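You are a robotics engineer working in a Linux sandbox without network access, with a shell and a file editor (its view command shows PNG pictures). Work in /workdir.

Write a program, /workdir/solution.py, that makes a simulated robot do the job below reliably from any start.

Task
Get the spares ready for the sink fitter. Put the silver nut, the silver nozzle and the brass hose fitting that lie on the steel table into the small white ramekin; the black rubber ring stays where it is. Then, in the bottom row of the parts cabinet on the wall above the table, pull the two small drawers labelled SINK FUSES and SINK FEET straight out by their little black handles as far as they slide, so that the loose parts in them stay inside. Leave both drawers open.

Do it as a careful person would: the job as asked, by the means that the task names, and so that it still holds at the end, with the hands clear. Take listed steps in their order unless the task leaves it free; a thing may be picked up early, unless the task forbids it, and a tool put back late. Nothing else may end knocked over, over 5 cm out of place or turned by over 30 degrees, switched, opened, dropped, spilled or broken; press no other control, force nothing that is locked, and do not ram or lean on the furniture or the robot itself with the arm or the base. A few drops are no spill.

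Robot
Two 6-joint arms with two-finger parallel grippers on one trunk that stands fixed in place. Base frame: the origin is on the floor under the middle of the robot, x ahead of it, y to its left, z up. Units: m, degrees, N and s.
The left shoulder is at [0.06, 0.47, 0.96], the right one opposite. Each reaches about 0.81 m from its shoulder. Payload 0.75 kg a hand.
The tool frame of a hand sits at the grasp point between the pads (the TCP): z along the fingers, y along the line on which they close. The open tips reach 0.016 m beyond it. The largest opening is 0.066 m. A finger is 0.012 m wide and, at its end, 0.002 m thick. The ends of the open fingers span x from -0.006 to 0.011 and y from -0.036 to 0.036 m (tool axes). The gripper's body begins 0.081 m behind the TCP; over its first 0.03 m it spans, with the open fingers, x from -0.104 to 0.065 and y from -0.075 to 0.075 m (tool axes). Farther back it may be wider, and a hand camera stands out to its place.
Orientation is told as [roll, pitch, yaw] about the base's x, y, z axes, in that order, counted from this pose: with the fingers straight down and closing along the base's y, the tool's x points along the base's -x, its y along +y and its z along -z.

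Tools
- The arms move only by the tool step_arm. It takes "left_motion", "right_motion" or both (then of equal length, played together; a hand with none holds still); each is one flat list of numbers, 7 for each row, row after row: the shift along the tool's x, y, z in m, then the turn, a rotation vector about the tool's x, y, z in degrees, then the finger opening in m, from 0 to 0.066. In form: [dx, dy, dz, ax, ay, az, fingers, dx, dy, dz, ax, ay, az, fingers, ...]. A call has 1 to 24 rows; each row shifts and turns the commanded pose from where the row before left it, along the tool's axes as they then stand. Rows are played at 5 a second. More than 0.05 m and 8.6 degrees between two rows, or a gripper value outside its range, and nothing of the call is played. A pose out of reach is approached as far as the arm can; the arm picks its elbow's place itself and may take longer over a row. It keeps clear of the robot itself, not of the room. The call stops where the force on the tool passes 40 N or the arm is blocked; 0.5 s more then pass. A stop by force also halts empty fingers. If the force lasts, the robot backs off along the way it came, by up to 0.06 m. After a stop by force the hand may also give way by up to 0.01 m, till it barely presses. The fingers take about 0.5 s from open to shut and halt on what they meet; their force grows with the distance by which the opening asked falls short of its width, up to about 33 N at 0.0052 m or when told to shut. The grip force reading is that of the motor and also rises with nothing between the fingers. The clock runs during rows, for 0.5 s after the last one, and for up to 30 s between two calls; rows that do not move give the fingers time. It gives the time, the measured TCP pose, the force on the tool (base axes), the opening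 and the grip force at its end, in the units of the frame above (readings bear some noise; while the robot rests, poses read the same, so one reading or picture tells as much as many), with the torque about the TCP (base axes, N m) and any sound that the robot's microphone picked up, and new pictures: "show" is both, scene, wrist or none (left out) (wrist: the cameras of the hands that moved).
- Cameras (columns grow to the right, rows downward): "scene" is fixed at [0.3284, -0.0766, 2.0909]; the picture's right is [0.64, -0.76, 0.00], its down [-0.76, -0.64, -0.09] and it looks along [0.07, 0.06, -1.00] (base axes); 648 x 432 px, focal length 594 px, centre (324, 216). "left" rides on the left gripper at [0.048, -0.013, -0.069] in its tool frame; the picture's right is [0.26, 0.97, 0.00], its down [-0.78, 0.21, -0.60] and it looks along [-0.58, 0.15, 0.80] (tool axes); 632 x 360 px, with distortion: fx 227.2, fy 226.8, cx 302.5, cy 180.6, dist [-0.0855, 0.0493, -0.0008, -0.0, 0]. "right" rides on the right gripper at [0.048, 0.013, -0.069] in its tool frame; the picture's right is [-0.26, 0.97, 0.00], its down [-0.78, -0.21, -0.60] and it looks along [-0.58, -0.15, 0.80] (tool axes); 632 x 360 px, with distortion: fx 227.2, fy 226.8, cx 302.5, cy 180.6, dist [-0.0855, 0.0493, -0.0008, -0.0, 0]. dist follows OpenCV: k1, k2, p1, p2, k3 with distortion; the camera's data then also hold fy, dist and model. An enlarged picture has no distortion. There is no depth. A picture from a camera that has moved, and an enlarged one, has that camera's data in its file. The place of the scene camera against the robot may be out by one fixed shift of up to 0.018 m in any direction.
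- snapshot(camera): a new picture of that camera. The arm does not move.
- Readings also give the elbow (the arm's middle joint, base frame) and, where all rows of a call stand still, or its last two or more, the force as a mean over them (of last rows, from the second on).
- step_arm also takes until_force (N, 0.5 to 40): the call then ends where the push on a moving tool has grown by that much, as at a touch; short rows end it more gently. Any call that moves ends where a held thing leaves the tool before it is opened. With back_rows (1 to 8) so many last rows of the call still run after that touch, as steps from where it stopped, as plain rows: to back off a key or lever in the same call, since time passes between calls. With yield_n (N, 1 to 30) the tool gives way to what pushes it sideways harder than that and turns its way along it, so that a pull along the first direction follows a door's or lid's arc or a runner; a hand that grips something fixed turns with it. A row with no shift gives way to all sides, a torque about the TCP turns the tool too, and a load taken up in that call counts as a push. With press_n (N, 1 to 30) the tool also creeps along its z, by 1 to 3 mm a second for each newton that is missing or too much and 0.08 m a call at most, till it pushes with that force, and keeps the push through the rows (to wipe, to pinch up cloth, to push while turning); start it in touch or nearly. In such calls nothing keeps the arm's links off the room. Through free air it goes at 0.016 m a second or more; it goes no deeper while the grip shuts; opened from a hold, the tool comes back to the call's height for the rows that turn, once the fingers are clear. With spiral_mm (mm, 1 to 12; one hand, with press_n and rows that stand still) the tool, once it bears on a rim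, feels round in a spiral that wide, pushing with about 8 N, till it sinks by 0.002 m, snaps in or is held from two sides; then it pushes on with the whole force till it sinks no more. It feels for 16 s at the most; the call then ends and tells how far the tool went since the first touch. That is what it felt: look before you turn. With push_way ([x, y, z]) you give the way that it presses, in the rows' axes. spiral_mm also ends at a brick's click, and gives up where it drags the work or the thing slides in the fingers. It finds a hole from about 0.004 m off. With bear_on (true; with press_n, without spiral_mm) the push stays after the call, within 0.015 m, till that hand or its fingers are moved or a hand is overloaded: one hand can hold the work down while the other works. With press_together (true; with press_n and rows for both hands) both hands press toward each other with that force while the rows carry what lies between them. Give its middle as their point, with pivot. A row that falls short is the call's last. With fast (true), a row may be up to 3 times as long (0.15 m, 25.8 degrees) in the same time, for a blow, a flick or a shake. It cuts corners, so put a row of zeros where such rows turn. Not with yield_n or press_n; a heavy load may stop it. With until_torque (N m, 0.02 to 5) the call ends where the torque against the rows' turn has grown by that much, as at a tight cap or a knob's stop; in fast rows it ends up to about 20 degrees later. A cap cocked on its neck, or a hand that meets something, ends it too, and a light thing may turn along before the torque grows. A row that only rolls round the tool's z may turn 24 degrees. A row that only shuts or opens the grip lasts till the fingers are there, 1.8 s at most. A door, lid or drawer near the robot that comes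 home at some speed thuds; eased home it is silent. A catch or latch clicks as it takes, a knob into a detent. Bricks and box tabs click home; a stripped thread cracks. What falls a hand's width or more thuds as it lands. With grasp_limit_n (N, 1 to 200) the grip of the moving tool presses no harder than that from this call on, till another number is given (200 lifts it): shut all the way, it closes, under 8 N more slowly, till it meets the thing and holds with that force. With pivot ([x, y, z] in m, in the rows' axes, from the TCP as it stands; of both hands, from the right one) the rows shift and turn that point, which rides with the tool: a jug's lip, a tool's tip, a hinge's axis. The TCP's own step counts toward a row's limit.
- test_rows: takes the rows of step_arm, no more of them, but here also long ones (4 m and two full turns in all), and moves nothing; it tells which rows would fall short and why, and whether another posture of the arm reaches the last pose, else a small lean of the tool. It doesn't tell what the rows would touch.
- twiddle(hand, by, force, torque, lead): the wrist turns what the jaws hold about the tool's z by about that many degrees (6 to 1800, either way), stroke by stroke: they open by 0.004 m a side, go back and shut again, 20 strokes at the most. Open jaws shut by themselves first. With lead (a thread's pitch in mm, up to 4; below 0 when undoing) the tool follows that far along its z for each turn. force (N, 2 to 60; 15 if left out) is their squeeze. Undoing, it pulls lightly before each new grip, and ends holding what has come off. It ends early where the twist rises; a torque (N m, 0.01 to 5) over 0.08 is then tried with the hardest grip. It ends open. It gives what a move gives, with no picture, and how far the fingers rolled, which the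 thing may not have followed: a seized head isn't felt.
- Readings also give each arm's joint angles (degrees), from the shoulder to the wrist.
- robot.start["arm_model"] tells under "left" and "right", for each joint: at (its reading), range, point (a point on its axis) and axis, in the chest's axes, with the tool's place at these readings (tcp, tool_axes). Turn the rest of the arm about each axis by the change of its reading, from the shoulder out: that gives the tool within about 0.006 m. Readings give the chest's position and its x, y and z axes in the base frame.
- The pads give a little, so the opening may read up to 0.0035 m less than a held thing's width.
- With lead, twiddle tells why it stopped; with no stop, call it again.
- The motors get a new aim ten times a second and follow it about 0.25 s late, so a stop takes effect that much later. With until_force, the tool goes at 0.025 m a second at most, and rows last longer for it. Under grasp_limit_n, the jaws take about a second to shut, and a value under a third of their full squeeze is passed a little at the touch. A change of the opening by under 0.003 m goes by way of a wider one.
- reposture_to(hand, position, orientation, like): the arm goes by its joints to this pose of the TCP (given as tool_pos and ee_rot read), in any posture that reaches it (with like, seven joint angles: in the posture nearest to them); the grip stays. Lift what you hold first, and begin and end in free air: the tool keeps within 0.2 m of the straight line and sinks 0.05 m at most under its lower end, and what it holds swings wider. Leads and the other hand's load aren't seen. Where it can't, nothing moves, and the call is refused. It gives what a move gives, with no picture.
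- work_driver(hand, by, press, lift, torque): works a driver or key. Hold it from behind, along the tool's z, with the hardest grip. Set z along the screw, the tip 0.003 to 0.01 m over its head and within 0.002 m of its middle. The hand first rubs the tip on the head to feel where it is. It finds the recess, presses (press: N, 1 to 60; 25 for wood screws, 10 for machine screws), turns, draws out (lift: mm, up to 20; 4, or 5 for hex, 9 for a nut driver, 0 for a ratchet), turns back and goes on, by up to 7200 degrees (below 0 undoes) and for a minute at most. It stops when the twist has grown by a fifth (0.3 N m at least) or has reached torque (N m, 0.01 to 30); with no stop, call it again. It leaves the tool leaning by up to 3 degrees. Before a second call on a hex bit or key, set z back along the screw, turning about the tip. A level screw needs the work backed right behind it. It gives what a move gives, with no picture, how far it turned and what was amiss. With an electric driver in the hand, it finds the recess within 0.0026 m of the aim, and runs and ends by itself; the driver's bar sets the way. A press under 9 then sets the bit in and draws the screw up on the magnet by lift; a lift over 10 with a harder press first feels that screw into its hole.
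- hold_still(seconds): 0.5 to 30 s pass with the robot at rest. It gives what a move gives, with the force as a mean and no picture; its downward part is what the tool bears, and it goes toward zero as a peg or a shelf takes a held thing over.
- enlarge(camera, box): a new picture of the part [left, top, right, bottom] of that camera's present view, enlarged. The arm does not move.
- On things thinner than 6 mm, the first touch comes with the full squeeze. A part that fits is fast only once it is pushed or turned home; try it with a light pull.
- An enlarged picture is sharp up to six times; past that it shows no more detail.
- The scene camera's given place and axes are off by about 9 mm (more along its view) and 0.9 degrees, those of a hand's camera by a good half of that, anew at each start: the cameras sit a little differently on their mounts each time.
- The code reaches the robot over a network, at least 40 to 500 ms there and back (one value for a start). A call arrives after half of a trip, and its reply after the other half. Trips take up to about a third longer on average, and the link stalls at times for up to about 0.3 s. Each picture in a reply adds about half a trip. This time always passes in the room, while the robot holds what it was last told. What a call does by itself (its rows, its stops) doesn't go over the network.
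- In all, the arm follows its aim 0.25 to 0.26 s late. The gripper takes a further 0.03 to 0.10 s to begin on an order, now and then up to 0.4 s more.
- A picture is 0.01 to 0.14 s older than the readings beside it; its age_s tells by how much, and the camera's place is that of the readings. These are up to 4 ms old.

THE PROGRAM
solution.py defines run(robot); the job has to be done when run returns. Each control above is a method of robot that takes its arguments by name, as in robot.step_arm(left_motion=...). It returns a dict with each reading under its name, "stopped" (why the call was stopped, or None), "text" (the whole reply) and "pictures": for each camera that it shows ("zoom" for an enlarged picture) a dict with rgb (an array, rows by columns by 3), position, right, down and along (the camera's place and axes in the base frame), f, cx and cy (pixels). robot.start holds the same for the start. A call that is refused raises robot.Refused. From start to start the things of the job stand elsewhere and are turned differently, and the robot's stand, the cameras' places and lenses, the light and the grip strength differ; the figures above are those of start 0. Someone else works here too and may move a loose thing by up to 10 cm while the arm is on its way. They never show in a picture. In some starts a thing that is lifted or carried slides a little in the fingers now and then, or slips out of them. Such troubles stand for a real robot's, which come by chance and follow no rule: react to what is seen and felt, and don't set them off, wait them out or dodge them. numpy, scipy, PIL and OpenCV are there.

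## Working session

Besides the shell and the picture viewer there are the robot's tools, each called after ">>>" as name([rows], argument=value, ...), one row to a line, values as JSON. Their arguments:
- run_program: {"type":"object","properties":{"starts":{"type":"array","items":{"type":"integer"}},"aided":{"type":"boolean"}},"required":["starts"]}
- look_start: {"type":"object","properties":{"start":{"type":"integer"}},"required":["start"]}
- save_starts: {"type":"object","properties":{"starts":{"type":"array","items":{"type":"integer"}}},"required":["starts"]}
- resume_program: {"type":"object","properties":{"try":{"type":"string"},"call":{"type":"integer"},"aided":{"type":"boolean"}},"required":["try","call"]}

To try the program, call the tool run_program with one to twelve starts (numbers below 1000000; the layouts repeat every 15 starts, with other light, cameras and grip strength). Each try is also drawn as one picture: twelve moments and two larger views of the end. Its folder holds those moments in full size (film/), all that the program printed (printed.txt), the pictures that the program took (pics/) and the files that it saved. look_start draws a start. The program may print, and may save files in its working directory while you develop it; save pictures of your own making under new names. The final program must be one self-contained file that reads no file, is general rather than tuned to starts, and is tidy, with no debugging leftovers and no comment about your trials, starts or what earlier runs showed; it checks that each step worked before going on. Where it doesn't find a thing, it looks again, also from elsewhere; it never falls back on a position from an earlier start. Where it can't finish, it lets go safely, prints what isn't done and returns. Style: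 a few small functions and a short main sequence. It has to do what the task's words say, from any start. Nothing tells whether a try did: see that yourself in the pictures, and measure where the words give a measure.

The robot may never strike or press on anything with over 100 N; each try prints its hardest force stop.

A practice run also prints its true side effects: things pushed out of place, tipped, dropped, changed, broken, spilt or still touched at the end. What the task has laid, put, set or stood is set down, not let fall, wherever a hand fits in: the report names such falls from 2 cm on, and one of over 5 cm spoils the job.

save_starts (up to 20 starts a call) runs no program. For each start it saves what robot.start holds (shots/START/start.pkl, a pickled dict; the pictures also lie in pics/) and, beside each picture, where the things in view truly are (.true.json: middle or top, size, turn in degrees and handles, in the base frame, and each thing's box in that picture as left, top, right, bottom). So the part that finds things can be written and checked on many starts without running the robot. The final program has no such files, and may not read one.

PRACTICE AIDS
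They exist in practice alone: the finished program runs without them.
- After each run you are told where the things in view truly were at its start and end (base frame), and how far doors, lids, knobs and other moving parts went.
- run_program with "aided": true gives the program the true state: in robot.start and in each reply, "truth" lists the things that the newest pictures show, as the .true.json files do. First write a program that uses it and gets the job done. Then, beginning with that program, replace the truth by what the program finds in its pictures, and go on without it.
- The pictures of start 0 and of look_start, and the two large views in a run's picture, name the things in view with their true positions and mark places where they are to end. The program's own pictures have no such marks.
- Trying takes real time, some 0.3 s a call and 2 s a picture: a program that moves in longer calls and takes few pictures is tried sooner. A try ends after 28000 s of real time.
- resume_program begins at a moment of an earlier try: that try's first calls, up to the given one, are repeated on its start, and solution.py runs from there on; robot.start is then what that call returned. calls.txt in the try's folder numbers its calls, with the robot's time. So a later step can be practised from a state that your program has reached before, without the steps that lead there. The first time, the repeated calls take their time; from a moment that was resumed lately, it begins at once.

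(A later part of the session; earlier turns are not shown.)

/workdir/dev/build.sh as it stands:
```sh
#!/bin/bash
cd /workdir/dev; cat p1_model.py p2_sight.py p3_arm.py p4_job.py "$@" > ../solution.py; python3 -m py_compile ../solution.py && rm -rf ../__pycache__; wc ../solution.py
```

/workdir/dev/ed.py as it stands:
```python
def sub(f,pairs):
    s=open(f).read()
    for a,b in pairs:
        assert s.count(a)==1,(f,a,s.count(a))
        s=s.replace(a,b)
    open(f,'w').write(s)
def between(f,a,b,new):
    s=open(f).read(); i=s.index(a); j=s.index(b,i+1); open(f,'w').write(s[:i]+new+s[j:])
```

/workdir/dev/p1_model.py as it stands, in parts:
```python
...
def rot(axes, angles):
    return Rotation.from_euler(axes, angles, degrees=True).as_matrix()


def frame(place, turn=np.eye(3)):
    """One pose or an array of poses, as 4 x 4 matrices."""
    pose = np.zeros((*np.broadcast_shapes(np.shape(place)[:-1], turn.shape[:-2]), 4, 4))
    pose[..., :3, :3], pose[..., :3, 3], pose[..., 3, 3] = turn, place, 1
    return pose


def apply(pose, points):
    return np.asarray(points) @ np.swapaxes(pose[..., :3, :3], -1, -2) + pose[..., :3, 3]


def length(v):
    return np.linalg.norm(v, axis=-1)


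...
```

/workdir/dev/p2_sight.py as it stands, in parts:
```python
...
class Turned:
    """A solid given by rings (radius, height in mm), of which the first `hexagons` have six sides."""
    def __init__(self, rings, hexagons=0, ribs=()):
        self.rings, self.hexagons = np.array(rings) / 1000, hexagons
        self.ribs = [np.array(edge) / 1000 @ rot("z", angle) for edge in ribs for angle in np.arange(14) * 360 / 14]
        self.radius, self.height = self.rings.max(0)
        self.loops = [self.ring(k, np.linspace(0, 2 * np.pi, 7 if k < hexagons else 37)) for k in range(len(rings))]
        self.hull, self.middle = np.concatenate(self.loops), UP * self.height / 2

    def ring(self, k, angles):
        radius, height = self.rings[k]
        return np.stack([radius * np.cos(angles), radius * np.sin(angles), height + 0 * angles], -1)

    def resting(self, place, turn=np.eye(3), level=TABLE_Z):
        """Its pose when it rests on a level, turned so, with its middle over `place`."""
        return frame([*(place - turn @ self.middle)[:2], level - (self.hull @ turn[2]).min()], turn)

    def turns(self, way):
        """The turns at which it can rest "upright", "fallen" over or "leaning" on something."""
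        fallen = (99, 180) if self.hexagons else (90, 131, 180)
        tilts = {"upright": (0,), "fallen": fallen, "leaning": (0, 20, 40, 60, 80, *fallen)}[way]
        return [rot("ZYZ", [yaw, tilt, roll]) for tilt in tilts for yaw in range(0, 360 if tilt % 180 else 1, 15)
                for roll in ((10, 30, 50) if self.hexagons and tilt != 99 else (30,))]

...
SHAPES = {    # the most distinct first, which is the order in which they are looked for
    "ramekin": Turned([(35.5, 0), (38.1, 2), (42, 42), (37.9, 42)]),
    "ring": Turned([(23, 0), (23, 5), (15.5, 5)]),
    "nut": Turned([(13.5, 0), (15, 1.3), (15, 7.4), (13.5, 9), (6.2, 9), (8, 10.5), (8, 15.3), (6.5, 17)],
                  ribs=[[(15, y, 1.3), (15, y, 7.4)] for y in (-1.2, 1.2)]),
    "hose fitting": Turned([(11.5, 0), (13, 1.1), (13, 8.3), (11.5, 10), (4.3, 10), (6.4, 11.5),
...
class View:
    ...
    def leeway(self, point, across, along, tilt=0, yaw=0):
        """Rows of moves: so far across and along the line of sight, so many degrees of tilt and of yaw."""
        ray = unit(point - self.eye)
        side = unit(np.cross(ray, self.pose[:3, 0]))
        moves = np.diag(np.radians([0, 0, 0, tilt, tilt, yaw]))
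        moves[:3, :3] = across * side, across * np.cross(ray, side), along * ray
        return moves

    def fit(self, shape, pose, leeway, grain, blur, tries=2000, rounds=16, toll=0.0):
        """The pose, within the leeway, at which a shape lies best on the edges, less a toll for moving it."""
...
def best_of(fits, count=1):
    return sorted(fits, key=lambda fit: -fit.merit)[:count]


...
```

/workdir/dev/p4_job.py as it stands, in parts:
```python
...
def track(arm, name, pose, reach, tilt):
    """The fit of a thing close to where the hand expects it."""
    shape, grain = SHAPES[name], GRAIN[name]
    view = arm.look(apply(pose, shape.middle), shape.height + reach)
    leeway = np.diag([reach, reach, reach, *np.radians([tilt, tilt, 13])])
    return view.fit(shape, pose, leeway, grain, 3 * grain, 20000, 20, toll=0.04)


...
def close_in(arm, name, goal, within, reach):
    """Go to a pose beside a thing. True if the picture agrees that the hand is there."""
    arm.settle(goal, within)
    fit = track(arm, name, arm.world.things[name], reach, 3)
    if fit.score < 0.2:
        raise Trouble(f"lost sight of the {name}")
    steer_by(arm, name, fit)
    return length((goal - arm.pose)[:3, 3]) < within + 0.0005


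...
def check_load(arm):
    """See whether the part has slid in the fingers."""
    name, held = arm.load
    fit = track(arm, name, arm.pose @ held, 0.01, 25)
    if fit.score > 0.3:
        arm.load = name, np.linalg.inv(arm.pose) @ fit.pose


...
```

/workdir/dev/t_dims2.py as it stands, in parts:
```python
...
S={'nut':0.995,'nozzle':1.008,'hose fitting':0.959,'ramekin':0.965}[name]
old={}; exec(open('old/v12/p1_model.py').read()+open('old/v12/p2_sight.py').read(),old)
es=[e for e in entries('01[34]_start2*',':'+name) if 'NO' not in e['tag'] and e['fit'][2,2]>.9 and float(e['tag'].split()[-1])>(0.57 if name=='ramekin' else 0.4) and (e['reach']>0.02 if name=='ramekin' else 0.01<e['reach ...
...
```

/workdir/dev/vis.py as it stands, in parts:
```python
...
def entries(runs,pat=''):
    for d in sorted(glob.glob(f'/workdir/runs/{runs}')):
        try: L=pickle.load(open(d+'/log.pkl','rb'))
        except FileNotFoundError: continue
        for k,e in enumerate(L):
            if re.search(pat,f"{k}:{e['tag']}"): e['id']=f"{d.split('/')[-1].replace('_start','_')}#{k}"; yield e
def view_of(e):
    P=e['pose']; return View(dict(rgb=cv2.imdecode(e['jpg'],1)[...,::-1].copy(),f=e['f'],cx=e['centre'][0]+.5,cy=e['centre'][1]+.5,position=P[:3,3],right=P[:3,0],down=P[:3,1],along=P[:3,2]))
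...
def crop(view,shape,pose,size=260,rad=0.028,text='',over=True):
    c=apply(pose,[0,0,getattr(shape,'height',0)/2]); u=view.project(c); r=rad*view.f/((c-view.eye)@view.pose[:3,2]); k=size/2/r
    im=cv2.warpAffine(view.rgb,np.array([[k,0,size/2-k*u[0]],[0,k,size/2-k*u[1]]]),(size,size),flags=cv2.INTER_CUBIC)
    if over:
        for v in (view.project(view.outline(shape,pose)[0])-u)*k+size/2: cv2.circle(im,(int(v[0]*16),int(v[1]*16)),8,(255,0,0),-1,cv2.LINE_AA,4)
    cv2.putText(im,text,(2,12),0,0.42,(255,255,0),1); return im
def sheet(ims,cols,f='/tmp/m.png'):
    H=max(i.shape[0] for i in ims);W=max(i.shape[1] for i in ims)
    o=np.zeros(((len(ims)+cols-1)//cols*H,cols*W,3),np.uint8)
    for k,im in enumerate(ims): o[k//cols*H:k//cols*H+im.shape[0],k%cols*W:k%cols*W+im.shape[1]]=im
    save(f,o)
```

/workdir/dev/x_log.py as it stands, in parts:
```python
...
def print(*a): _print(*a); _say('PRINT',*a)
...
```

View /tmp/m.png

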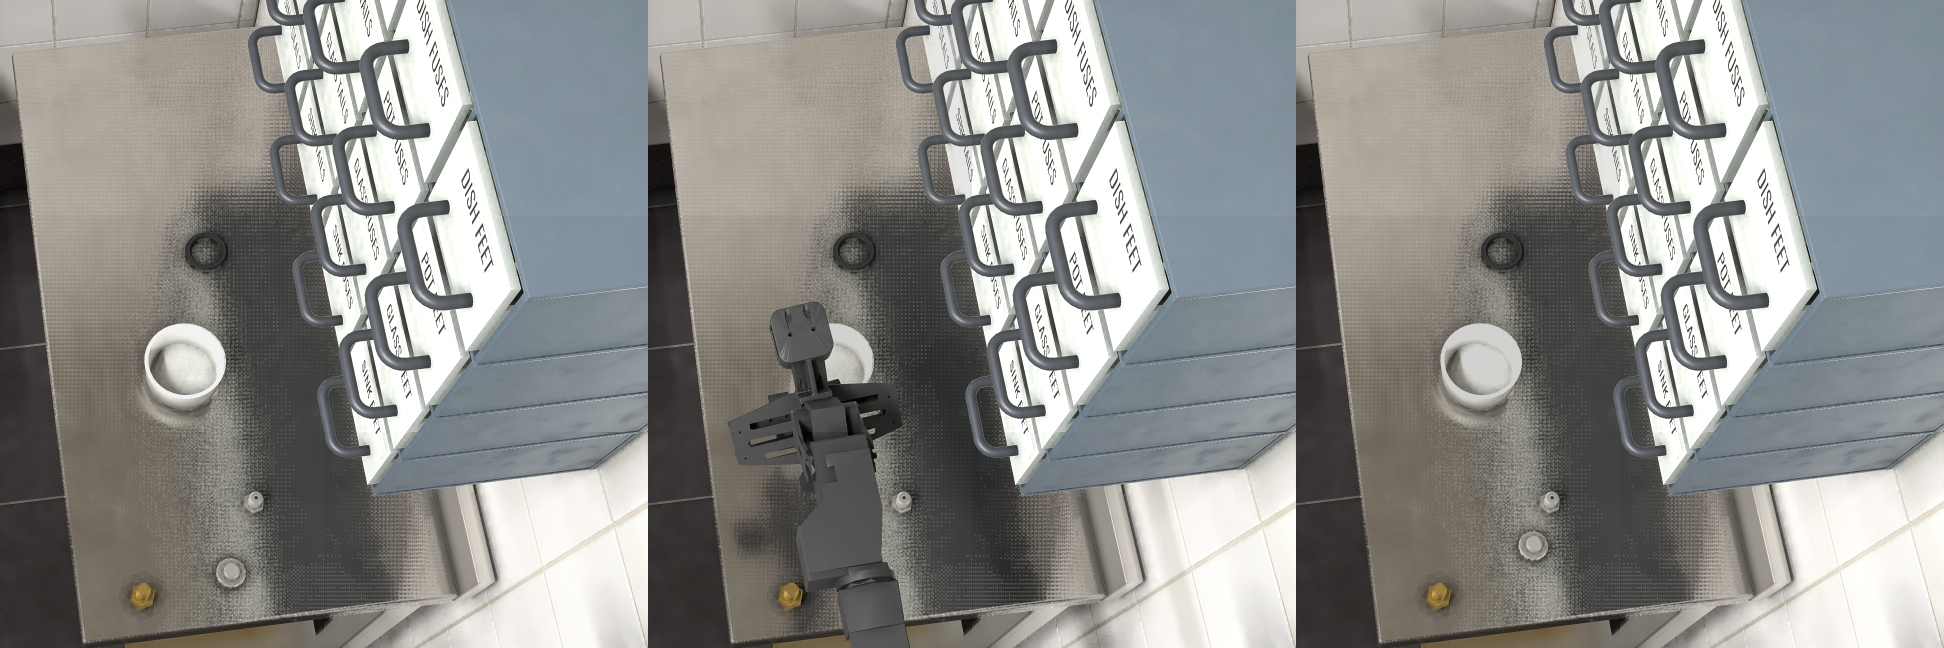

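```bash
cd /workdir/dev; export OMP_NUM_THREADS=1; cat > /tmp/v.py <<'EOF'
import sys; sys.path.insert(0,'/workdir/dev')
from vis import *
ims=[]; name='hose fitting'; sh=SHAPES[name]
alt={'cur':sh,
 'barb1':Turned([(11.5, 0), (13, 1.1), (13, 8.3), (11.5, 10), (4.3, 10), (6.4, 11.5),*[(6.4 + (step == 0), z + step) for z in (18.8, 26, 33.1) for step in (-0.9, 0, 0.9)],(6.4, 34.8), (4.8, 36.3)], 4),
 'plain':Turned([(11.5, 0), (13, 1.1), (13, 8.3), (11.5, 10), (4.3, 10), (6.4, 11.5),(6.9,33.5),(6.4, 34.8), (4.8, 36.3)], 4)}
b=alt['barb1']; b.loops=[l for k,l in enumerate(b.loops) if not (6<=k<15 and (k-6)%3!=1)]
S={k:[] for k in alt}; H={k:[] for k in alt}
for e in entries('01[34]_*','^0:survey'):
    v=view_of(e); t=e['truth']['hose tail']; p0=e['things'][name]; 
    for k,s in alt.items():
        f,=best_of(v.fit(s,s.resting(apply(p0,s.middle),r),v.leeway(p0[:3,3],0.004,0.01,3,13),0.0005,0.0007) for r in s.turns('upright')); S[k].append(f.score)
        if k=='cur' and len(ims)<16: ims+= [crop(v,s,f.pose,220,0.022,f"{e['id']} {f.score:.2f}",False),crop(v,s,f.pose,220,0.022)]
for e in entries('01[34]_*','hose fitting 0.[3-9].$'):
    v=view_of(e)
    for k,s in alt.items():
        H[k].append(v.fit(s,e['fit'],v.leeway(e['fit'][:3,3],0.003,0.008,4,13),0.0003,0.0004).score)
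for k in alt: print(k,np.round(S[k],2),'hand',len(H[k]),np.percentile(H[k],[5,25,50,75]).round(2))
sheet(ims,8)
EOF
python3 /tmp/v.py
```

```text
cur [0.4  0.48 0.54 0.49 0.4  0.41 0.41 0.53 0.47 0.46 0.55 0.45 0.4 ] hand 130 [0.43 0.49 0.54 0.57]
barb1 [0.44 0.55 0.61 0.53 0.46 0.46 0.48 0.58 0.53 0.52 0.62 0.51 0.46] hand 130 [0.44 0.5  0.55 0.58]
plain [0.43 0.51 0.56 0.54 0.44 0.47 0.53 0.55 0.5  0.49 0.57 0.51 0.42] hand 130 [0.4  0.47 0.52 0.54]
```

View /tmp/m.png

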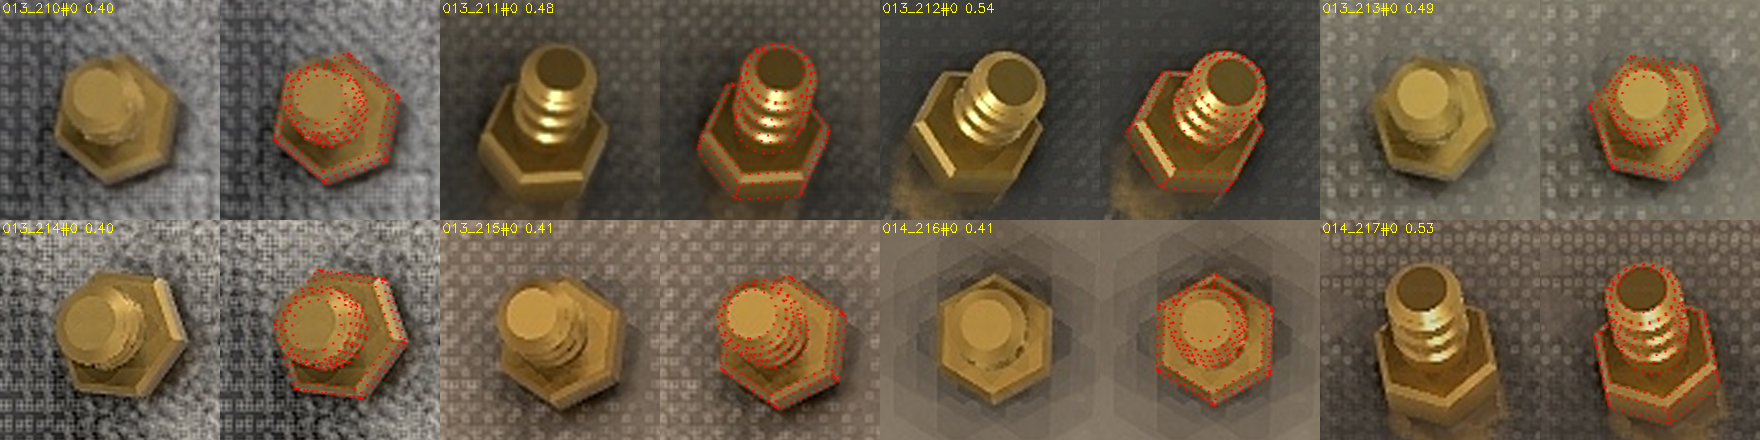

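```bash
cd /workdir/dev; export OMP_NUM_THREADS=1 OPENBLAS_NUM_THREADS=1; cat > /tmp/e5.py <<'EOF'
import sys; sys.path.insert(0,'/workdir/dev')
from ed import *
sub('p2_sight.py',[('''        self.loops = [self.ring(k, np.linspace(0, 2 * np.pi, 7 if k < hexagons else 37)) for k in range(len(rings))]
''','''        out, up = np.diff([[0, 0], *self.rings, [0, self.height]], axis=0).T
        ridges = np.flatnonzero(out[:-1] * up[1:] >= up[:-1] * out[1:])
        self.loops = [self.ring(k, np.linspace(0, 2 * np.pi, 7 if k < hexagons else 37)) for k in ridges]
''')])
EOF
python3 /tmp/e5.py; cat > t_track.py <<'EOF'
# replays logged close views through track(): true guess, and a guess displaced by 45 mm (nothing there)
import sys; sys.path.insert(0,'/workdir/dev')
from vis import *
import collections
print({n:len(s.loops) for n,s in SHAPES.items()})
class A:
    def look(s,*a): return s.v
a=A(); R=collections.defaultdict(list)
for e in entries(sys.argv[1],'^[0-9]+:(nut|nozzle|hose fitting|ramekin) '):
    if e['reach']>0.02: continue
    a.v=view_of(e); n=e['name']; sh=SHAPES[n]; g=e['guess']; d=length(apply(g,sh.middle)-e['hand'][:3,3])
    kind,reach,tilt=('load',0.01,25) if e['reach']<0.01 else ('rim',0.01,3) if n=='ramekin' else ('far',0.016,3) if d>0.062 else ('mid',0.008,3) if d>0.04 else ('grip',0.004,3)
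    if n=='nut':
        g=max((g@frame([0,0,0],rot('z',y)) for y in (0,13)),key=lambda g:track(a,n,g,reach,tilt).score)
    f=track(a,n,g,reach,tilt); sft=apply(f.pose,sh.middle)-apply(g,sh.middle); old=apply(e['fit'],sh.middle)-apply(g,sh.middle)
    off=frame(0.03*e['hand'][:3,1])@g
    f2=track(a,n,off,reach,tilt)
    R[n,kind].append((f.score,1000*length(sft),f2.score))
    if f.score<0.3 or length(sft-old)>0.004: print(e['id'],kind,e['tag'],f"new {f.score:.2f}",(1000*sft).round(),'old',(1000*old).round())
for k in sorted(R):
    r=np.array(R[k]); print(k,len(r),'true',np.percentile(r[:,0],[0,10,50]).round(2),'shift',np.percentile(r[:,1],[50,90,100]).round(1),'false',np.percentile(r[:,2],[50,90,100]).round(2))
EOF
python3 t_track.py '014_*' > /tmp/s1.txt & python3 t_track.py '013_*' > /tmp/s2.txt; wait; cat /tmp/s1.txt /tmp/s2.txt | sed -E 's/\[ */[/g; s/  */ /g'
```

```text
{'ramekin': 4, 'ring': 3, 'nut': 7, 'hose fitting': 10, 'nozzle': 8}
014_216#9 rim ramekin 0.61 new 0.18 [8. -9. 10.] old [-18. -1. 17.]
014_216#25 far hose fitting 0.57 new 0.62 [-7. -5. 5.] old [-3. -2. 2.]
014_216#26 mid hose fitting 0.47 new 0.56 [-3. -2. 4.] old [0. 0. 1.]
014_217#10 rim ramekin 0.56 new 0.23 [-3. 1. 9.] old [-14. -3. 16.]
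014_217#20 rim ramekin 0.65 new 0.28 [-3. 1. 9.] old [-17. -2. 18.]
014_217#22 rim ramekin 0.66 new 0.62 [-3. 1. 1.] old [1. -0. -1.]
014_217#30 far hose fitting 0.50 new 0.58 [-7. -2. 3.] old [-3. 1. 0.]
014_217#38 far hose fitting 0.56 new 0.60 [-4. 7. 4.] old [-0. 5. 2.]
014_217#39 mid hose fitting 0.52 new 0.58 [-3. 2. 3.] old [-0. 0. 1.]
014_217#46 rim ramekin 0.57 new 0.52 [-8. 1. 6.] old [-5. -0. 3.]
014_217#48 rim ramekin 0.58 new 0.54 [-5. 1. 2.] old [-1. -0. -1.]
014_221#20 rim ramekin 0.51 new 0.28 [1. -6. 10.] old [-16. -2. 13.]
014_221#37 rim ramekin 0.68 new 0.66 [-7. -4. 4.] old [-4. -2. 3.]
014_221#42 far hose fitting 0.53 new 0.61 [-3. -7. 4.] old [0. -4. 1.]
014_222#30 far hose fitting 0.53 new 0.54 [-5. -7. 4.] old [-2. -6. 2.]
014_222#35 rim ramekin 0.78 new 0.75 [4. -5. 3.] old [6. -2. 0.]
014_222#37 rim ramekin 0.67 new 0.65 [-2. -2. 3.] old [-1. -0. 0.]
014_223#26 far hose fitting 0.52 new 0.59 [-6. -5. 4.] old [-2. -4. 1.]
014_223#27 mid hose fitting 0.46 new 0.55 [-4. -2. 3.] old [-0. -0. 1.]
014_224#15 grip nut 0.34 new 0.47 [-2. -0. 1.] old [11. -4. 7.]
014_224#16 grip nut 0.51 new 0.17 [-3. -1. -2.] old [-12. 0. -8.]
014_224#20 rim ramekin 0.43 new 0.44 [-4. 3. 3.] old [-2. 2. -0.]
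014_224#45 rim ramekin 0.56 new 0.52 [4. 1. -10.] old [8. 1. -14.]
014_224#47 rim ramekin 0.63 new 0.59 [-1. 1. 4.] old [2. -0. 1.]
014_230#14 grip nut 0.24 NO new 0.42 [-1. 0. 0.] old [1. -12. 10.]
014_230#23 rim ramekin 0.61 new 0.56 [-7. 0. 4.] old [-3. -2. 3.]
014_230#25 rim ramekin 0.42 new 0.51 [-2. 2. 1.] old [12. -3. -1.]
014_230#29 rim ramekin 0.42 new 0.43 [-4. 2. 1.] old [1. 0. -0.]
014_230#43 rim ramekin 0.70 new 0.70 [1. -4. 2.] old [3. -1. 1.]
014_230#48 far hose fitting 0.53 new 0.59 [-4. 5. 4.] old [-1. 2. 2.]
014_230#58 rim ramekin 0.68 new 0.59 [-3. 2. 2.] old [0. 0. 0.]
('hose fitting', 'far') 8 true [0.54 0.57 0.59] shift [8.7 9.5 9.8] false [0.12 0.16 0.17]
('hose fitting', 'grip') 18 true [0.48 0.5 0.53] shift [3. 3.4 3.9] false [0.09 0.1 0.12]
('hose fitting', 'load') 14 true [0.43 0.44 0.5 ] shift [3.3 4.5 5. ] false [0.12 0.17 0.23]
('hose fitting', 'mid') 8 true [0.51 0.53 0.56] shift [5.1 6.1 6.2] false [0.11 0.14 0.14]
('nozzle', 'far') 7 true [0.53 0.53 0.56] shift [3.9 7. 7.1] false [0.16 0.21 0.23]
('nozzle', 'grip') 10 true [0.41 0.43 0.46] shift [1.3 2. 2.1] false [0.07 0.1 0.23]
('nozzle', 'load') 12 true [0.45 0.52 0.58] shift [0.6 1.9 2.7] false [0.14 0.25 0.26]
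('nozzle', 'mid') 7 true [0.45 0.46 0.5 ] shift [1.2 2. 3.1] false [0.1 0.17 0.21]
('nut', 'far') 11 true [0.54 0.55 0.59] shift [2.9 5.4 5.5] false [0.12 0.14 0.14]
('nut', 'grip') 22 true [0.17 0.42 0.48] shift [0.6 2.2 3.7] false [0.11 0.15 0.18]
('nut', 'load') 20 true [0.46 0.49 0.54] shift [1.4 1.9 3.4] false [0.15 0.27 0.31]
('nut', 'mid') 10 true [0.45 0.46 0.52] shift [1.1 1.5 1.6] false [0.12 0.15 0.17]
('ramekin', 'rim') 40 true [0.18 0.35 0.56] shift [4.6 10.2 15.6] false [0.18 0.34 0.45]
{'ramekin': 4, 'ring': 3, 'nut': 7, 'hose fitting': 10, 'nozzle': 8}
013_210#21 rim ramekin 0.48 new 0.49 [-2. 1. 2.] old [3. -0. 0.]
013_211#23 rim ramekin 0.47 new 0.58 [-2. 2. 1.] old [14. 7. -1.]
013_211#28 far hose fitting 0.53 new 0.59 [-5. -5. 4.] old [-1. -4. 1.]
013_211#36 rim ramekin 0.70 new 0.63 [-1. -2. 4.] old [2. -0. 2.]
013_211#37 rim ramekin 0.41 new 0.43 [-5. -1. 2.] old [-2. 2. 1.]
013_212#23 rim ramekin 0.47 new 0.37 [1. 1. -6.] old [5. 3. -10.]
013_212#26 rim ramekin 0.33 new 0.22 [-0. -0. -9.] old [10. -5. -8.]
013_212#70 far hose fitting 0.57 new 0.63 [-4. -4. 5.] old [-1. -2. 2.]
013_212#92 load hose fitting 0.40 new 0.56 [-2. -1. 2.] old [1. -0. -1.]
013_212#93 rim ramekin 0.49 new 0.49 [-4. -3. 2.] old [-0. -3. 1.]
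013_212#95 rim ramekin 0.36 new 0.40 [-0. -1. 0.] old [12. 1. -4.]
013_212#96 rim ramekin 0.66 new 0.43 [3. -7. 4.] old [-0. -4. 3.]
013_213#20 rim ramekin 0.62 new 0.60 [3. -7. 10.] old [6. -7. 6.]
013_213#22 rim ramekin 0.63 new 0.62 [-3. 1. 5.] old [-0. -0. 1.]
013_213#33 rim ramekin 0.80 new 0.78 [2. 1. 4.] old [4. -2. 1.]
013_213#34 rim ramekin 0.62 new 0.60 [0. 4. 3.] old [1. 1. 1.]
013_214#39 far hose fitting 0.45 new 0.54 [0. -10. 4.] old [5. -8. 1.]
013_214#41 grip hose fitting 0.41 new 0.57 [1. -0. 2.] old [4. 2. 0.]
013_214#43 load hose fitting 0.40 new 0.43 [-6. -5. 1.] old [-3. -4. -0.]
013_214#46 far hose fitting 0.50 new 0.60 [-3. -6. 5.] old [2. -4. 2.]
013_214#51 grip hose fitting 0.42 new 0.62 [-3. 0. 2.] old [0. 2. 1.]
013_214#53 load hose fitting 0.29 NO new 0.46 [-6. -6. 0.] old [0. -1. -1.]
013_214#57 rim ramekin 0.51 new 0.74 [-1. 0. 1.] old [15. 6. 0.]
013_215#28 mid nut 0.47 new 0.48 [-1. -0. 0.] old [-3. 3. 2.]
013_215#73 rim ramekin 0.59 new 0.34 [7. -11. 3.] old [3. -3. 0.]
013_215#79 far hose fitting 0.58 new 0.64 [0. -6. 5.] old [2. -4. 1.]
013_215#80 mid hose fitting 0.52 new 0.57 [-3. -3. 4.] old [-1. -0. 1.]
013_215#88 far hose fitting 0.56 new 0.59 [-5. 4. 4.] old [-3. 1. 1.]
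013_215#103 far hose fitting 0.55 new 0.59 [-6. 4. 4.] old [-3. 1. 1.]
013_215#104 mid hose fitting 0.56 new 0.60 [-3. 2. 4.] old [-1. -1. 1.]
('hose fitting', 'far') 9 true [0.54 0.58 0.59] shift [8.5 9.9 11.2] false [0.11 0.12 0.13]
('hose fitting', 'grip') 23 true [0.5 0.52 0.54] shift [2.7 3.9 4.7] false [0.05 0.08 0.08]
('hose fitting', 'load') 18 true [0.43 0.45 0.54] shift [3.6 7.6 8.5] false [0.15 0.2 0.23]
('hose fitting', 'mid') 9 true [0.53 0.53 0.55] shift [4.7 5.3 5.6] false [0.08 0.12 0.13]
('nozzle', 'far') 9 true [0.51 0.52 0.57] shift [2.8 4.5 5.2] false [0.11 0.15 0.16]
('nozzle', 'grip') 14 true [0.34 0.42 0.49] shift [0.9 1.5 2. ] false [0.06 0.1 0.11]
('nozzle', 'load') 15 true [0.49 0.51 0.58] shift [0.9 2.1 2.3] false [0.15 0.21 0.26]
('nozzle', 'mid') 9 true [0.35 0.44 0.52] shift [0.9 2.2 2.4] false [0.11 0.12 0.12]
('nut', 'far') 11 true [0.56 0.56 0.62] shift [2. 9.3 9.6] false [0.12 0.13 0.14]
('nut', 'grip') 17 true [0.46 0.47 0.51] shift [0.7 1.2 3.4] false [0.13 0.16 0.17]
('nut', 'load') 16 true [0.47 0.48 0.51] shift [1.1 2.2 4. ] false [0.17 0.25 0.25]
('nut', 'mid') 11 true [0.46 0.48 0.55] shift [0.8 1.6 1.7] false [0.12 0.13 0.13]
('ramekin', 'rim') 54 true [0.22 0.4 0.53] shift [4.9 9.9 13.5] false [0.18 0.29 0.62]
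```

```bash
cd /workdir/dev; export OMP_NUM_THREADS=1 OPENBLAS_NUM_THREADS=1; sed -i 's/    if fit.score < 0.2:/    if fit.score < 0.27:/; s/^    if fit.score > 0.3:$/    if fit.score > 0.33:/' p4_job.py; grep -n "score [<>]" p4_job.py; for s in 7 9; do python3 t_flow.py $s | tail -3; tail -1 /tmp/trace.txt; done; ./build.sh x_log.py
```

```text
25:        if best_of(fits)[0].score > 0.45 and upright(arm.world.things.get(name, np.eye(4))):
49:    if fit.score < 0.27:
119:        if near.score > 0.5 or near.score > max(0.3, find(arm, name, place, 0.06).score - 0.08):
158:    if fit.score > 0.33:
283:            if fit.score > 0.42:
364:    if fit.score < 0.38:
379:        if view.fit(drawer_fronts([handle_place(*cell)], 0.002), world.room, view.leeway(place, 0.004, 0.004), 0.0006, 0.001).score > 0.4:
445:    if fit.score > 0.35:
Not done: SINK FUSES is not fully open; SINK FEET is not fully open.
[326  435.0] cpu 17 MB 148
Not done: SINK FUSES is not fully open; SINK FEET is not fully open.
[318  419.0] cpu 19 MB 139
 1384  8302 71815 ../solution.py
```

>>> run_program(starts=[218,219,220,221,222,223,225,230], aided=true)

```text
start 218: the program ran to its end; ended at 336 s after 186 calls; force stops 0; side effects: none; picture: runs/016_start218/film.png
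truly, at the start (base frame, m): wash arm nut middle [0.545, -0.151, 0.888], turned 67.0 degrees; ramekin middle [0.578, -0.052, 0.901], turned 175.0 degrees; rinse nozzle middle [0.49, 0.049, 0.892], turned 18.0 degrees; hose tail middle [0.444, -0.061, 0.899], turned -34.0 degrees; sink fuses drawer middle [0.618, -0.148, 1.223], slid to -0.0 (shut 0.0, open 0.13); sink feet drawer middle [0.544, -0.222, 1.223], slid to -0.0 (shut 0.0, open 0.13); measuring jug middle [0.408, 0.691, 0.945], turned 45.0 degrees; sponge middle [0.53, 0.629, 0.896]; can crusher ram middle [0.349, -0.448, 1.201], slid to 0.0 (shut 0.0, open 0.112)
truly, at the end (base frame, m): ramekin middle [0.585, -0.053, 0.901], turned 174.0 degrees; hose tail middle [0.574, -0.037, 0.905], turned -41.0 degrees; sink fuses drawer middle [0.526, -0.056, 1.223], slid to 0.13 (shut 0.0, open 0.13); sink feet drawer middle [0.452, -0.13, 1.223], slid to 0.13 (shut 0.0, open 0.13); can crusher ram middle [0.349, -0.448, 1.201], slid to 0.0 (shut 0.0, open 0.112); levelling foot middle [0.437, -0.102, 1.23], turned 59.0 degrees; cartridge fuse middle [0.511, -0.028, 1.227], turned -170.0 degrees
truly, parts that move: sink fuses drawer slides from 0 (shut) to 130 (open) mm: -0 at the start, -0 to 130 on the way, 130 at the end; sink feet drawer slides from 0 (shut) to 130 (open) mm: -0 at the start, -0 to 130 on the way, 130 at the end; can crusher ram slides from 0 (shut) to 112 (open) mm: 0 at the start, 0 to 0 on the way, 0 at the end; sink tails drawer slides from 0 (shut) to 130 (open) mm: 0 at the start, 0 to 0 on the way, 0 at the end; glass feet drawer slides from 0 (shut) to 130 (open) mm: 0 at the start, 0 to 0 on the way, 0 at the end; glass fuses drawer slides from 0 (shut) to 130 (open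) mm: -0 at the start, -0 to -0 on the way, -0 at the end; glass tails drawer slides from 0 (shut) to 130 (open) mm: 0 at the start, 0 to 0 on the way, 0 at the end; sink seals drawer slides from 0 (shut) to 130 (open) mm: 0 at the start, 0 to 0 on the way, 0 at the end
All done.

start 219: the program ran to its end; ended at 364 s after 204 calls; force stops 8, the hardest at 40 N; side effects: none; picture: runs/016_start219/film.png
truly, at the start (base frame, m): wash arm nut middle [0.508, -0.057, 0.888], turned 20.0 degrees; ramekin middle [0.643, 0.072, 0.901], turned -101.0 degrees; rinse nozzle middle [0.579, -0.039, 0.892], turned -123.0 degrees; hose tail middle [0.615, -0.088, 0.899], turned 115.0 degrees; sink fuses drawer middle [0.689, -0.219, 1.223], slid to -0.0 (shut 0.0, open 0.13); sink feet drawer middle [0.615, -0.293, 1.223], slid to -0.0 (shut 0.0, open 0.13); can crusher ram middle [0.419, -0.518, 1.201], slid to 0.0 (shut 0.0, open 0.112); measuring jug middle [0.479, 0.62, 0.945], turned 45.0 degrees; can crusher lever middle [0.412, -0.511, 1.469], turned to 0.0 degrees (shut 0.0, open 100.0); glass feet drawer middle [0.615, -0.293, 1.308], slid to 0.0 (shut 0.0, open 0.13); sponge middle [0.601, 0.559, 0.896]; pot feet drawer middle [0.615, -0.293, 1.393], slid to -0.0 (shut 0.0, open 0.13); levelling foot middle [0.584, -0.28, 1.485], turned -158.0 degrees
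truly, at the end (base frame, m): wash arm nut middle [0.664, 0.073, 0.894], turned 36.0 degrees; ramekin middle [0.647, 0.076, 0.901], turned -102.0 degrees; rinse nozzle middle [0.65, 0.097, 0.898], turned -106.0 degrees; hose tail middle [0.633, 0.068, 0.909], turned 133.0 degrees; sink fuses drawer middle [0.597, -0.127, 1.223], slid to 0.13 (shut 0.0, open 0.13); sink feet drawer middle [0.523, -0.201, 1.223], slid to 0.13 (shut 0.0, open 0.13); levelling foot middle [0.508, -0.172, 1.23], turned 59.0 degrees; can crusher ram middle [0.419, -0.518, 1.201], slid to 0.0 (shut 0.0, open 0.112)
truly, parts that move: sink fuses drawer slides from 0 (shut) to 130 (open) mm: -0 at the start, -0 to 130 on the way, 130 at the end; sink feet drawer slides from 0 (shut) to 130 (open) mm: -0 at the start, -0 to 130 on the way, 130 at the end; can crusher ram slides from 0 (shut) to 112 (open) mm: 0 at the start, 0 to 0 on the way, 0 at the end; can crusher lever turns from 0 (shut) to 100 (open) degrees: 0 at the start, 0 to 0 on the way, 0 at the end; glass feet drawer slides from 0 (shut) to 130 (open) mm: 0 at the start, 0 to 0 on the way, 0 at the end; pot feet drawer slides from 0 (shut) to 130 (open) mm: -0 at the start, -0 to -0 on the way, -0 at the end; sink tails drawer slides from 0 (shut) to 130 (open) mm: 0 at the start, 0 to 0 on the way, 0 at the end; sink seals drawer slides from 0 (shut) to 130 (open) mm: 0 at the start, 0 to 0 on the way, 0 at the end
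out of the right arm's reach
All done.

start 220: the program ran to its end; ended at 340 s after 186 calls; force stops 0; side effects: none; picture: runs/016_start220/film.png
truly, at the start (base frame, m): wash arm nut middle [0.437, 0.016, 0.888], turned 58.0 degrees; ramekin middle [0.554, 0.112, 0.901], turned -137.0 degrees; rinse nozzle middle [0.54, -0.003, 0.892], turned -13.0 degrees; hose tail middle [0.472, -0.059, 0.899], turned -166.0 degrees; sink fuses drawer middle [0.618, -0.148, 1.223], slid to -0.0 (shut 0.0, open 0.13); sink feet drawer middle [0.544, -0.222, 1.223], slid to -0.0 (shut 0.0, open 0.13); measuring jug middle [0.408, 0.691, 0.945], turned 45.0 degrees; sponge middle [0.53, 0.629, 0.896]; can crusher ram middle [0.349, -0.448, 1.201], slid to 0.0 (shut 0.0, open 0.112)
truly, at the end (base frame, m): wash arm nut middle [0.557, 0.109, 0.894], turned 59.0 degrees; ramekin middle [0.548, 0.118, 0.901], turned -134.0 degrees; rinse nozzle middle [0.527, 0.121, 0.898], turned 22.0 degrees; hose tail middle [0.546, 0.137, 0.905], turned -136.0 degrees; sink fuses drawer middle [0.526, -0.056, 1.223], slid to 0.13 (shut 0.0, open 0.13); sink feet drawer middle [0.452, -0.13, 1.223], slid to 0.13 (shut 0.0, open 0.13); can crusher ram middle [0.349, -0.448, 1.201], slid to 0.0 (shut 0.0, open 0.112); levelling foot middle [0.437, -0.101, 1.23], turned 59.0 degrees; cartridge fuse middle [0.51, -0.028, 1.227], turned -170.0 degrees
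truly, parts that move: sink fuses drawer slides from 0 (shut) to 130 (open) mm: -0 at the start, -0 to 130 on the way, 130 at the end; sink feet drawer slides from 0 (shut) to 130 (open) mm: -0 at the start, -0 to 130 on the way, 130 at the end; can crusher ram slides from 0 (shut) to 112 (open) mm: 0 at the start, 0 to 0 on the way, 0 at the end; sink tails drawer slides from 0 (shut) to 130 (open) mm: 0 at the start, 0 to 0 on the way, 0 at the end; glass feet drawer slides from 0 (shut) to 130 (open) mm: 0 at the start, 0 to 0 on the way, 0 at the end; glass fuses drawer slides from 0 (shut) to 130 (open) mm: -0 at the start, -0 to -0 on the way, -0 at the end; sink seals drawer slides from 0 (shut) to 130 (open) mm: 0 at the start, 0 to 0 on the way, 0 at the end; glass tails drawer slides from 0 (shut) to 130 (open) mm: 0 at the start, 0 to 0 on the way, 0 at the end
All done.

start 221: the program ran to its end; ended at 325 s after 189 calls; force stops 0; side effects: none; picture: runs/016_start221/film.png
truly, at the start (base frame, m): wash arm nut middle [0.445, -0.163, 0.888], turned 114.0 degrees; ramekin middle [0.66, -0.045, 0.901], turned -179.0 degrees; rinse nozzle middle [0.54, -0.021, 0.892], turned -13.0 degrees; hose tail middle [0.503, 0.038, 0.899], turned -9.0 degrees; sink fuses drawer middle [0.653, -0.183, 1.223], slid to -0.0 (shut 0.0, open 0.13); sink feet drawer middle [0.579, -0.257, 1.223], slid to -0.0 (shut 0.0, open 0.13); can crusher ram middle [0.384, -0.483, 1.201], slid to 0.0 (shut 0.0, open 0.112); glass feet drawer middle [0.579, -0.257, 1.308], slid to 0.0 (shut 0.0, open 0.13); measuring jug middle [0.443, 0.655, 0.945], turned 45.0 degrees; glass fuses drawer middle [0.653, -0.183, 1.308], slid to -0.0 (shut 0.0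, open 0.13); pot feet drawer middle [0.579, -0.257, 1.393], slid to -0.0 (shut 0.0, open 0.13); sponge middle [0.566, 0.594, 0.896]; sink tails drawer middle [0.728, -0.109, 1.223], slid to 0.0 (shut 0.0, open 0.13); pot fuses drawer middle [0.653, -0.183, 1.393], slid to -0.0 (shut 0.0, open 0.13); glass tails drawer middle [0.728, -0.109, 1.308], slid to 0.0 (shut 0.0, open 0.13)
truly, at the end (base frame, m): wash arm nut middle [0.667, -0.042, 0.894], turned 80.0 degrees; rinse nozzle middle [0.646, -0.057, 0.898], turned -24.0 degrees; hose tail middle [0.641, -0.033, 0.91], turned -35.0 degrees; sink fuses drawer middle [0.562, -0.091, 1.223], slid to 0.13 (shut 0.0, open 0.13); sink feet drawer middle [0.487, -0.166, 1.223], slid to 0.13 (shut 0.0, open 0.13); levelling foot middle [0.473, -0.137, 1.23], turned 59.0 degrees; can crusher ram middle [0.384, -0.483, 1.201], slid to 0.0 (shut 0.0, open 0.112)
truly, parts that move: sink fuses drawer slides from 0 (shut) to 130 (open) mm: -0 at the start, -0 to 130 on the way, 130 at the end; sink feet drawer slides from 0 (shut) to 130 (open) mm: -0 at the start, -0 to 130 on the way, 130 at the end; can crusher ram slides from 0 (shut) to 112 (open) mm: 0 at the start, 0 to 0 on the way, 0 at the end; glass feet drawer slides from 0 (shut) to 130 (open) mm: 0 at the start, 0 to 0 on the way, 0 at the end; glass fuses drawer slides from 0 (shut) to 130 (open) mm: -0 at the start, -0 to -0 on the way, -0 at the end; pot feet drawer slides from 0 (shut) to 130 (open) mm: -0 at the start, -0 to -0 on the way, -0 at the end; sink tails drawer slides from 0 (shut) to 130 (open) mm: 0 at the start, 0 to 0 on the way, 0 at the end; pot fuses drawer slides from 0 (shut) to 130 (open) mm: -0 at the start, -0 to -0 on the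 way, -0 at the end
All done.

start 222: the program ran to its end; ended at 328 s after 187 calls; force stops 0; side effects: none; picture: runs/016_start222/film.png
truly, at the start (base frame, m): wash arm nut middle [0.461, -0.218, 0.888], turned 13.0 degrees; ramekin middle [0.485, 0.047, 0.901], turned -18.0 degrees; rinse nozzle middle [0.45, -0.1, 0.892], turned -170.0 degrees; hose tail middle [0.629, -0.122, 0.899], turned -136.0 degrees; sink fuses drawer middle [0.618, -0.148, 1.223], slid to -0.0 (shut 0.0, open 0.13); sink feet drawer middle [0.544, -0.222, 1.223], slid to -0.0 (shut 0.0, open 0.13); measuring jug middle [0.408, 0.691, 0.945], turned 45.0 degrees; sponge middle [0.53, 0.629, 0.896]; can crusher ram middle [0.349, -0.448, 1.201], slid to 0.0 (shut 0.0, open 0.112)
truly, at the end (base frame, m): wash arm nut middle [0.491, 0.054, 0.894], turned 30.0 degrees; ramekin middle [0.481, 0.046, 0.901], turned -20.0 degrees; rinse nozzle middle [0.483, 0.028, 0.898], turned 147.0 degrees; hose tail middle [0.463, 0.04, 0.905], turned -106.0 degrees; sink fuses drawer middle [0.526, -0.056, 1.223], slid to 0.13 (shut 0.0, open 0.13); sink feet drawer middle [0.452, -0.13, 1.223], slid to 0.13 (shut 0.0, open 0.13); can crusher ram middle [0.349, -0.448, 1.201], slid to 0.0 (shut 0.0, open 0.112); levelling foot middle [0.437, -0.102, 1.23], turned 59.0 degrees; cartridge fuse middle [0.511, -0.028, 1.227], turned -170.0 degrees
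truly, parts that move: sink fuses drawer slides from 0 (shut) to 130 (open) mm: -0 at the start, -0 to 130 on the way, 130 at the end; sink feet drawer slides from 0 (shut) to 130 (open) mm: -0 at the start, -0 to 130 on the way, 130 at the end; can crusher ram slides from 0 (shut) to 112 (open) mm: 0 at the start, 0 to 0 on the way, 0 at the end; glass feet drawer slides from 0 (shut) to 130 (open) mm: 0 at the start, 0 to 0 on the way, 0 at the end; sink tails drawer slides from 0 (shut) to 130 (open) mm: 0 at the start, 0 to 0 on the way, 0 at the end; glass fuses drawer slides from 0 (shut) to 130 (open) mm: -0 at the start, -0 to -0 on the way, -0 at the end; pot feet drawer slides from 0 (shut) to 130 (open) mm: -0 at the start, -0 to -0 on the way, -0 at the end; glass tails drawer slides from 0 (shut) to 130 (open) mm: 0 at the start, 0 to 0 on the way, 0 at the end
All done.

start 223: the program ran to its end; ended at 361 s after 179 calls; force stops 0; side effects: none; picture: runs/016_start223/film.png
truly, at the start (base frame, m): wash arm nut middle [0.377, -0.142, 0.888], turned 21.0 degrees; ramekin middle [0.67, -0.047, 0.901], turned -65.0 degrees; rinse nozzle middle [0.521, -0.002, 0.892], turned 30.0 degrees; hose tail middle [0.598, -0.153, 0.899], turned -169.0 degrees; sink fuses drawer middle [0.653, -0.183, 1.223], slid to -0.0 (shut 0.0, open 0.13); sink feet drawer middle [0.579, -0.257, 1.223], slid to -0.0 (shut 0.0, open 0.13); can crusher ram middle [0.384, -0.483, 1.201], slid to 0.0 (shut 0.0, open 0.112); glass feet drawer middle [0.579, -0.257, 1.308], slid to 0.0 (shut 0.0, open 0.13); measuring jug middle [0.443, 0.655, 0.945], turned 45.0 degrees; glass fuses drawer middle [0.653, -0.183, 1.308], slid to -0.0 (shut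 0.0, open 0.13); pot feet drawer middle [0.579, -0.257, 1.393], slid to -0.0 (shut 0.0, open 0.13); sponge middle [0.566, 0.594, 0.896]; sink tails drawer middle [0.728, -0.109, 1.223], slid to 0.0 (shut 0.0, open 0.13); pot fuses drawer middle [0.653, -0.183, 1.393], slid to -0.0 (shut 0.0, open 0.13); glass tails drawer middle [0.728, -0.109, 1.308], slid to 0.0 (shut 0.0, open 0.13)
truly, at the end (base frame, m): wash arm nut middle [0.675, -0.036, 0.894], turned 28.0 degrees; ramekin middle [0.668, -0.046, 0.901], turned -66.0 degrees; rinse nozzle middle [0.646, -0.039, 0.901], turned 22.0 degrees; sink fuses drawer middle [0.562, -0.091, 1.223], slid to 0.13 (shut 0.0, open 0.13); sink feet drawer middle [0.487, -0.166, 1.223], slid to 0.13 (shut 0.0, open 0.13); levelling foot middle [0.473, -0.137, 1.23], turned 59.0 degrees; can crusher ram middle [0.384, -0.483, 1.201], slid to 0.0 (shut 0.0, open 0.112)
truly, parts that move: sink fuses drawer slides from 0 (shut) to 130 (open) mm: -0 at the start, -0 to 130 on the way, 130 at the end; sink feet drawer slides from 0 (shut) to 130 (open) mm: -0 at the start, -0 to 130 on the way, 130 at the end; can crusher ram slides from 0 (shut) to 112 (open) mm: 0 at the start, 0 to 0 on the way, 0 at the end; glass feet drawer slides from 0 (shut) to 130 (open) mm: 0 at the start, 0 to 0 on the way, 0 at the end; glass fuses drawer slides from 0 (shut) to 130 (open) mm: -0 at the start, -0 to -0 on the way, -0 at the end; pot feet drawer slides from 0 (shut) to 130 (open) mm: -0 at the start, -0 to -0 on the way, -0 at the end; sink tails drawer slides from 0 (shut) to 130 (open) mm: 0 at the start, 0 to 0 on the way, 0 at the end; pot fuses drawer slides from 0 (shut) to 130 (open) mm: -0 at the start, -0 to -0 on the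 way, -0 at the end
All done.

start 225: the program ran to its end; ended at 308 s after 181 calls; force stops 0; side effects: none; picture: runs/016_start225/film.png
truly, at the start (base frame, m): wash arm nut middle [0.391, -0.103, 0.888], turned 12.0 degrees; ramekin middle [0.607, 0.069, 0.901], turned 56.0 degrees; rinse nozzle middle [0.543, 0.163, 0.892], turned 50.0 degrees; hose tail middle [0.52, -0.115, 0.899], turned 121.0 degrees; sink fuses drawer middle [0.618, -0.148, 1.223], slid to -0.0 (shut 0.0, open 0.13); sink feet drawer middle [0.544, -0.222, 1.223], slid to -0.0 (shut 0.0, open 0.13); measuring jug middle [0.408, 0.691, 0.945], turned 45.0 degrees; sponge middle [0.53, 0.629, 0.896]; can crusher ram middle [0.349, -0.448, 1.201], slid to 0.0 (shut 0.0, open 0.112)
truly, at the end (base frame, m): wash arm nut middle [0.619, 0.058, 0.894], turned 48.0 degrees; ramekin middle [0.605, 0.068, 0.901], turned 56.0 degrees; rinse nozzle middle [0.596, 0.084, 0.898], turned 34.0 degrees; hose tail middle [0.589, 0.059, 0.905], turned 156.0 degrees; sink fuses drawer middle [0.526, -0.056, 1.223], slid to 0.13 (shut 0.0, open 0.13); sink feet drawer middle [0.452, -0.13, 1.223], slid to 0.13 (shut 0.0, open 0.13); can crusher ram middle [0.349, -0.448, 1.201], slid to 0.0 (shut 0.0, open 0.112); levelling foot middle [0.437, -0.101, 1.23], turned 59.0 degrees; cartridge fuse middle [0.511, -0.028, 1.227], turned -170.0 degrees
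truly, parts that move: sink fuses drawer slides from 0 (shut) to 130 (open) mm: -0 at the start, -0 to 130 on the way, 130 at the end; sink feet drawer slides from 0 (shut) to 130 (open) mm: -0 at the start, -0 to 130 on the way, 130 at the end; can crusher ram slides from 0 (shut) to 112 (open) mm: 0 at the start, 0 to 0 on the way, 0 at the end; sink tails drawer slides from 0 (shut) to 130 (open) mm: 0 at the start, 0 to 0 on the way, 0 at the end; glass feet drawer slides from 0 (shut) to 130 (open) mm: 0 at the start, 0 to 0 on the way, 0 at the end; glass fuses drawer slides from 0 (shut) to 130 (open) mm: -0 at the start, -0 to -0 on the way, -0 at the end; sink seals drawer slides from 0 (shut) to 130 (open) mm: 0 at the start, 0 to 0 on the way, 0 at the end; glass tails drawer slides from 0 (shut) to 130 (open) mm: 0 at the start, 0 to 0 on the way, 0 at the end
All done.

start 230: the program ran to its end; ended at 316 s after 183 calls; force stops 0; side effects: none; picture: runs/016_start230/film.png
truly, at the start (base frame, m): wash arm nut middle [0.344, -0.102, 0.888], turned 46.0 degrees; ramekin middle [0.635, 0.023, 0.901], turned 132.0 degrees; rinse nozzle middle [0.556, -0.059, 0.892], turned 87.0 degrees; hose tail middle [0.443, -0.073, 0.899], turned 161.0 degrees; sink fuses drawer middle [0.618, -0.148, 1.223], slid to -0.0 (shut 0.0, open 0.13); sink feet drawer middle [0.544, -0.222, 1.223], slid to -0.0 (shut 0.0, open 0.13); can crusher ram middle [0.349, -0.448, 1.201], slid to 0.0 (shut 0.0, open 0.112); measuring jug middle [0.408, 0.691, 0.945], turned 45.0 degrees; sponge middle [0.53, 0.629, 0.896]; glass feet drawer middle [0.544, -0.222, 1.308], slid to 0.0 (shut 0.0, open 0.13)
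truly, at the end (base frame, m): wash arm nut middle [0.648, 0.012, 0.894], turned 68.0 degrees; ramekin middle [0.637, 0.022, 0.901], turned 132.0 degrees; rinse nozzle middle [0.637, 0.036, 0.896], turned 113.0 degrees; hose tail middle [0.617, 0.012, 0.909], turned -178.0 degrees; sink fuses drawer middle [0.526, -0.056, 1.223], slid to 0.13 (shut 0.0, open 0.13); sink feet drawer middle [0.452, -0.13, 1.223], slid to 0.13 (shut 0.0, open 0.13); can crusher ram middle [0.349, -0.448, 1.201], slid to 0.0 (shut 0.0, open 0.112); levelling foot middle [0.437, -0.102, 1.23], turned 59.0 degrees
truly, parts that move: sink fuses drawer slides from 0 (shut) to 130 (open) mm: -0 at the start, -0 to 130 on the way, 130 at the end; sink feet drawer slides from 0 (shut) to 130 (open) mm: -0 at the start, -0 to 130 on the way, 130 at the end; can crusher ram slides from 0 (shut) to 112 (open) mm: 0 at the start, 0 to 0 on the way, 0 at the end; glass feet drawer slides from 0 (shut) to 130 (open) mm: 0 at the start, 0 to 0 on the way, 0 at the end; sink tails drawer slides from 0 (shut) to 130 (open) mm: 0 at the start, 0 to 0 on the way, 0 at the end; glass fuses drawer slides from 0 (shut) to 130 (open) mm: -0 at the start, -0 to -0 on the way, -0 at the end; sink seals drawer slides from 0 (shut) to 130 (open) mm: 0 at the start, 0 to 0 on the way, 0 at the end; sink nuts drawer slides from 0 (shut) to 130 (open) mm: -0 at the start, -0 to -0 on the way, -0 at the end
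All done.
```

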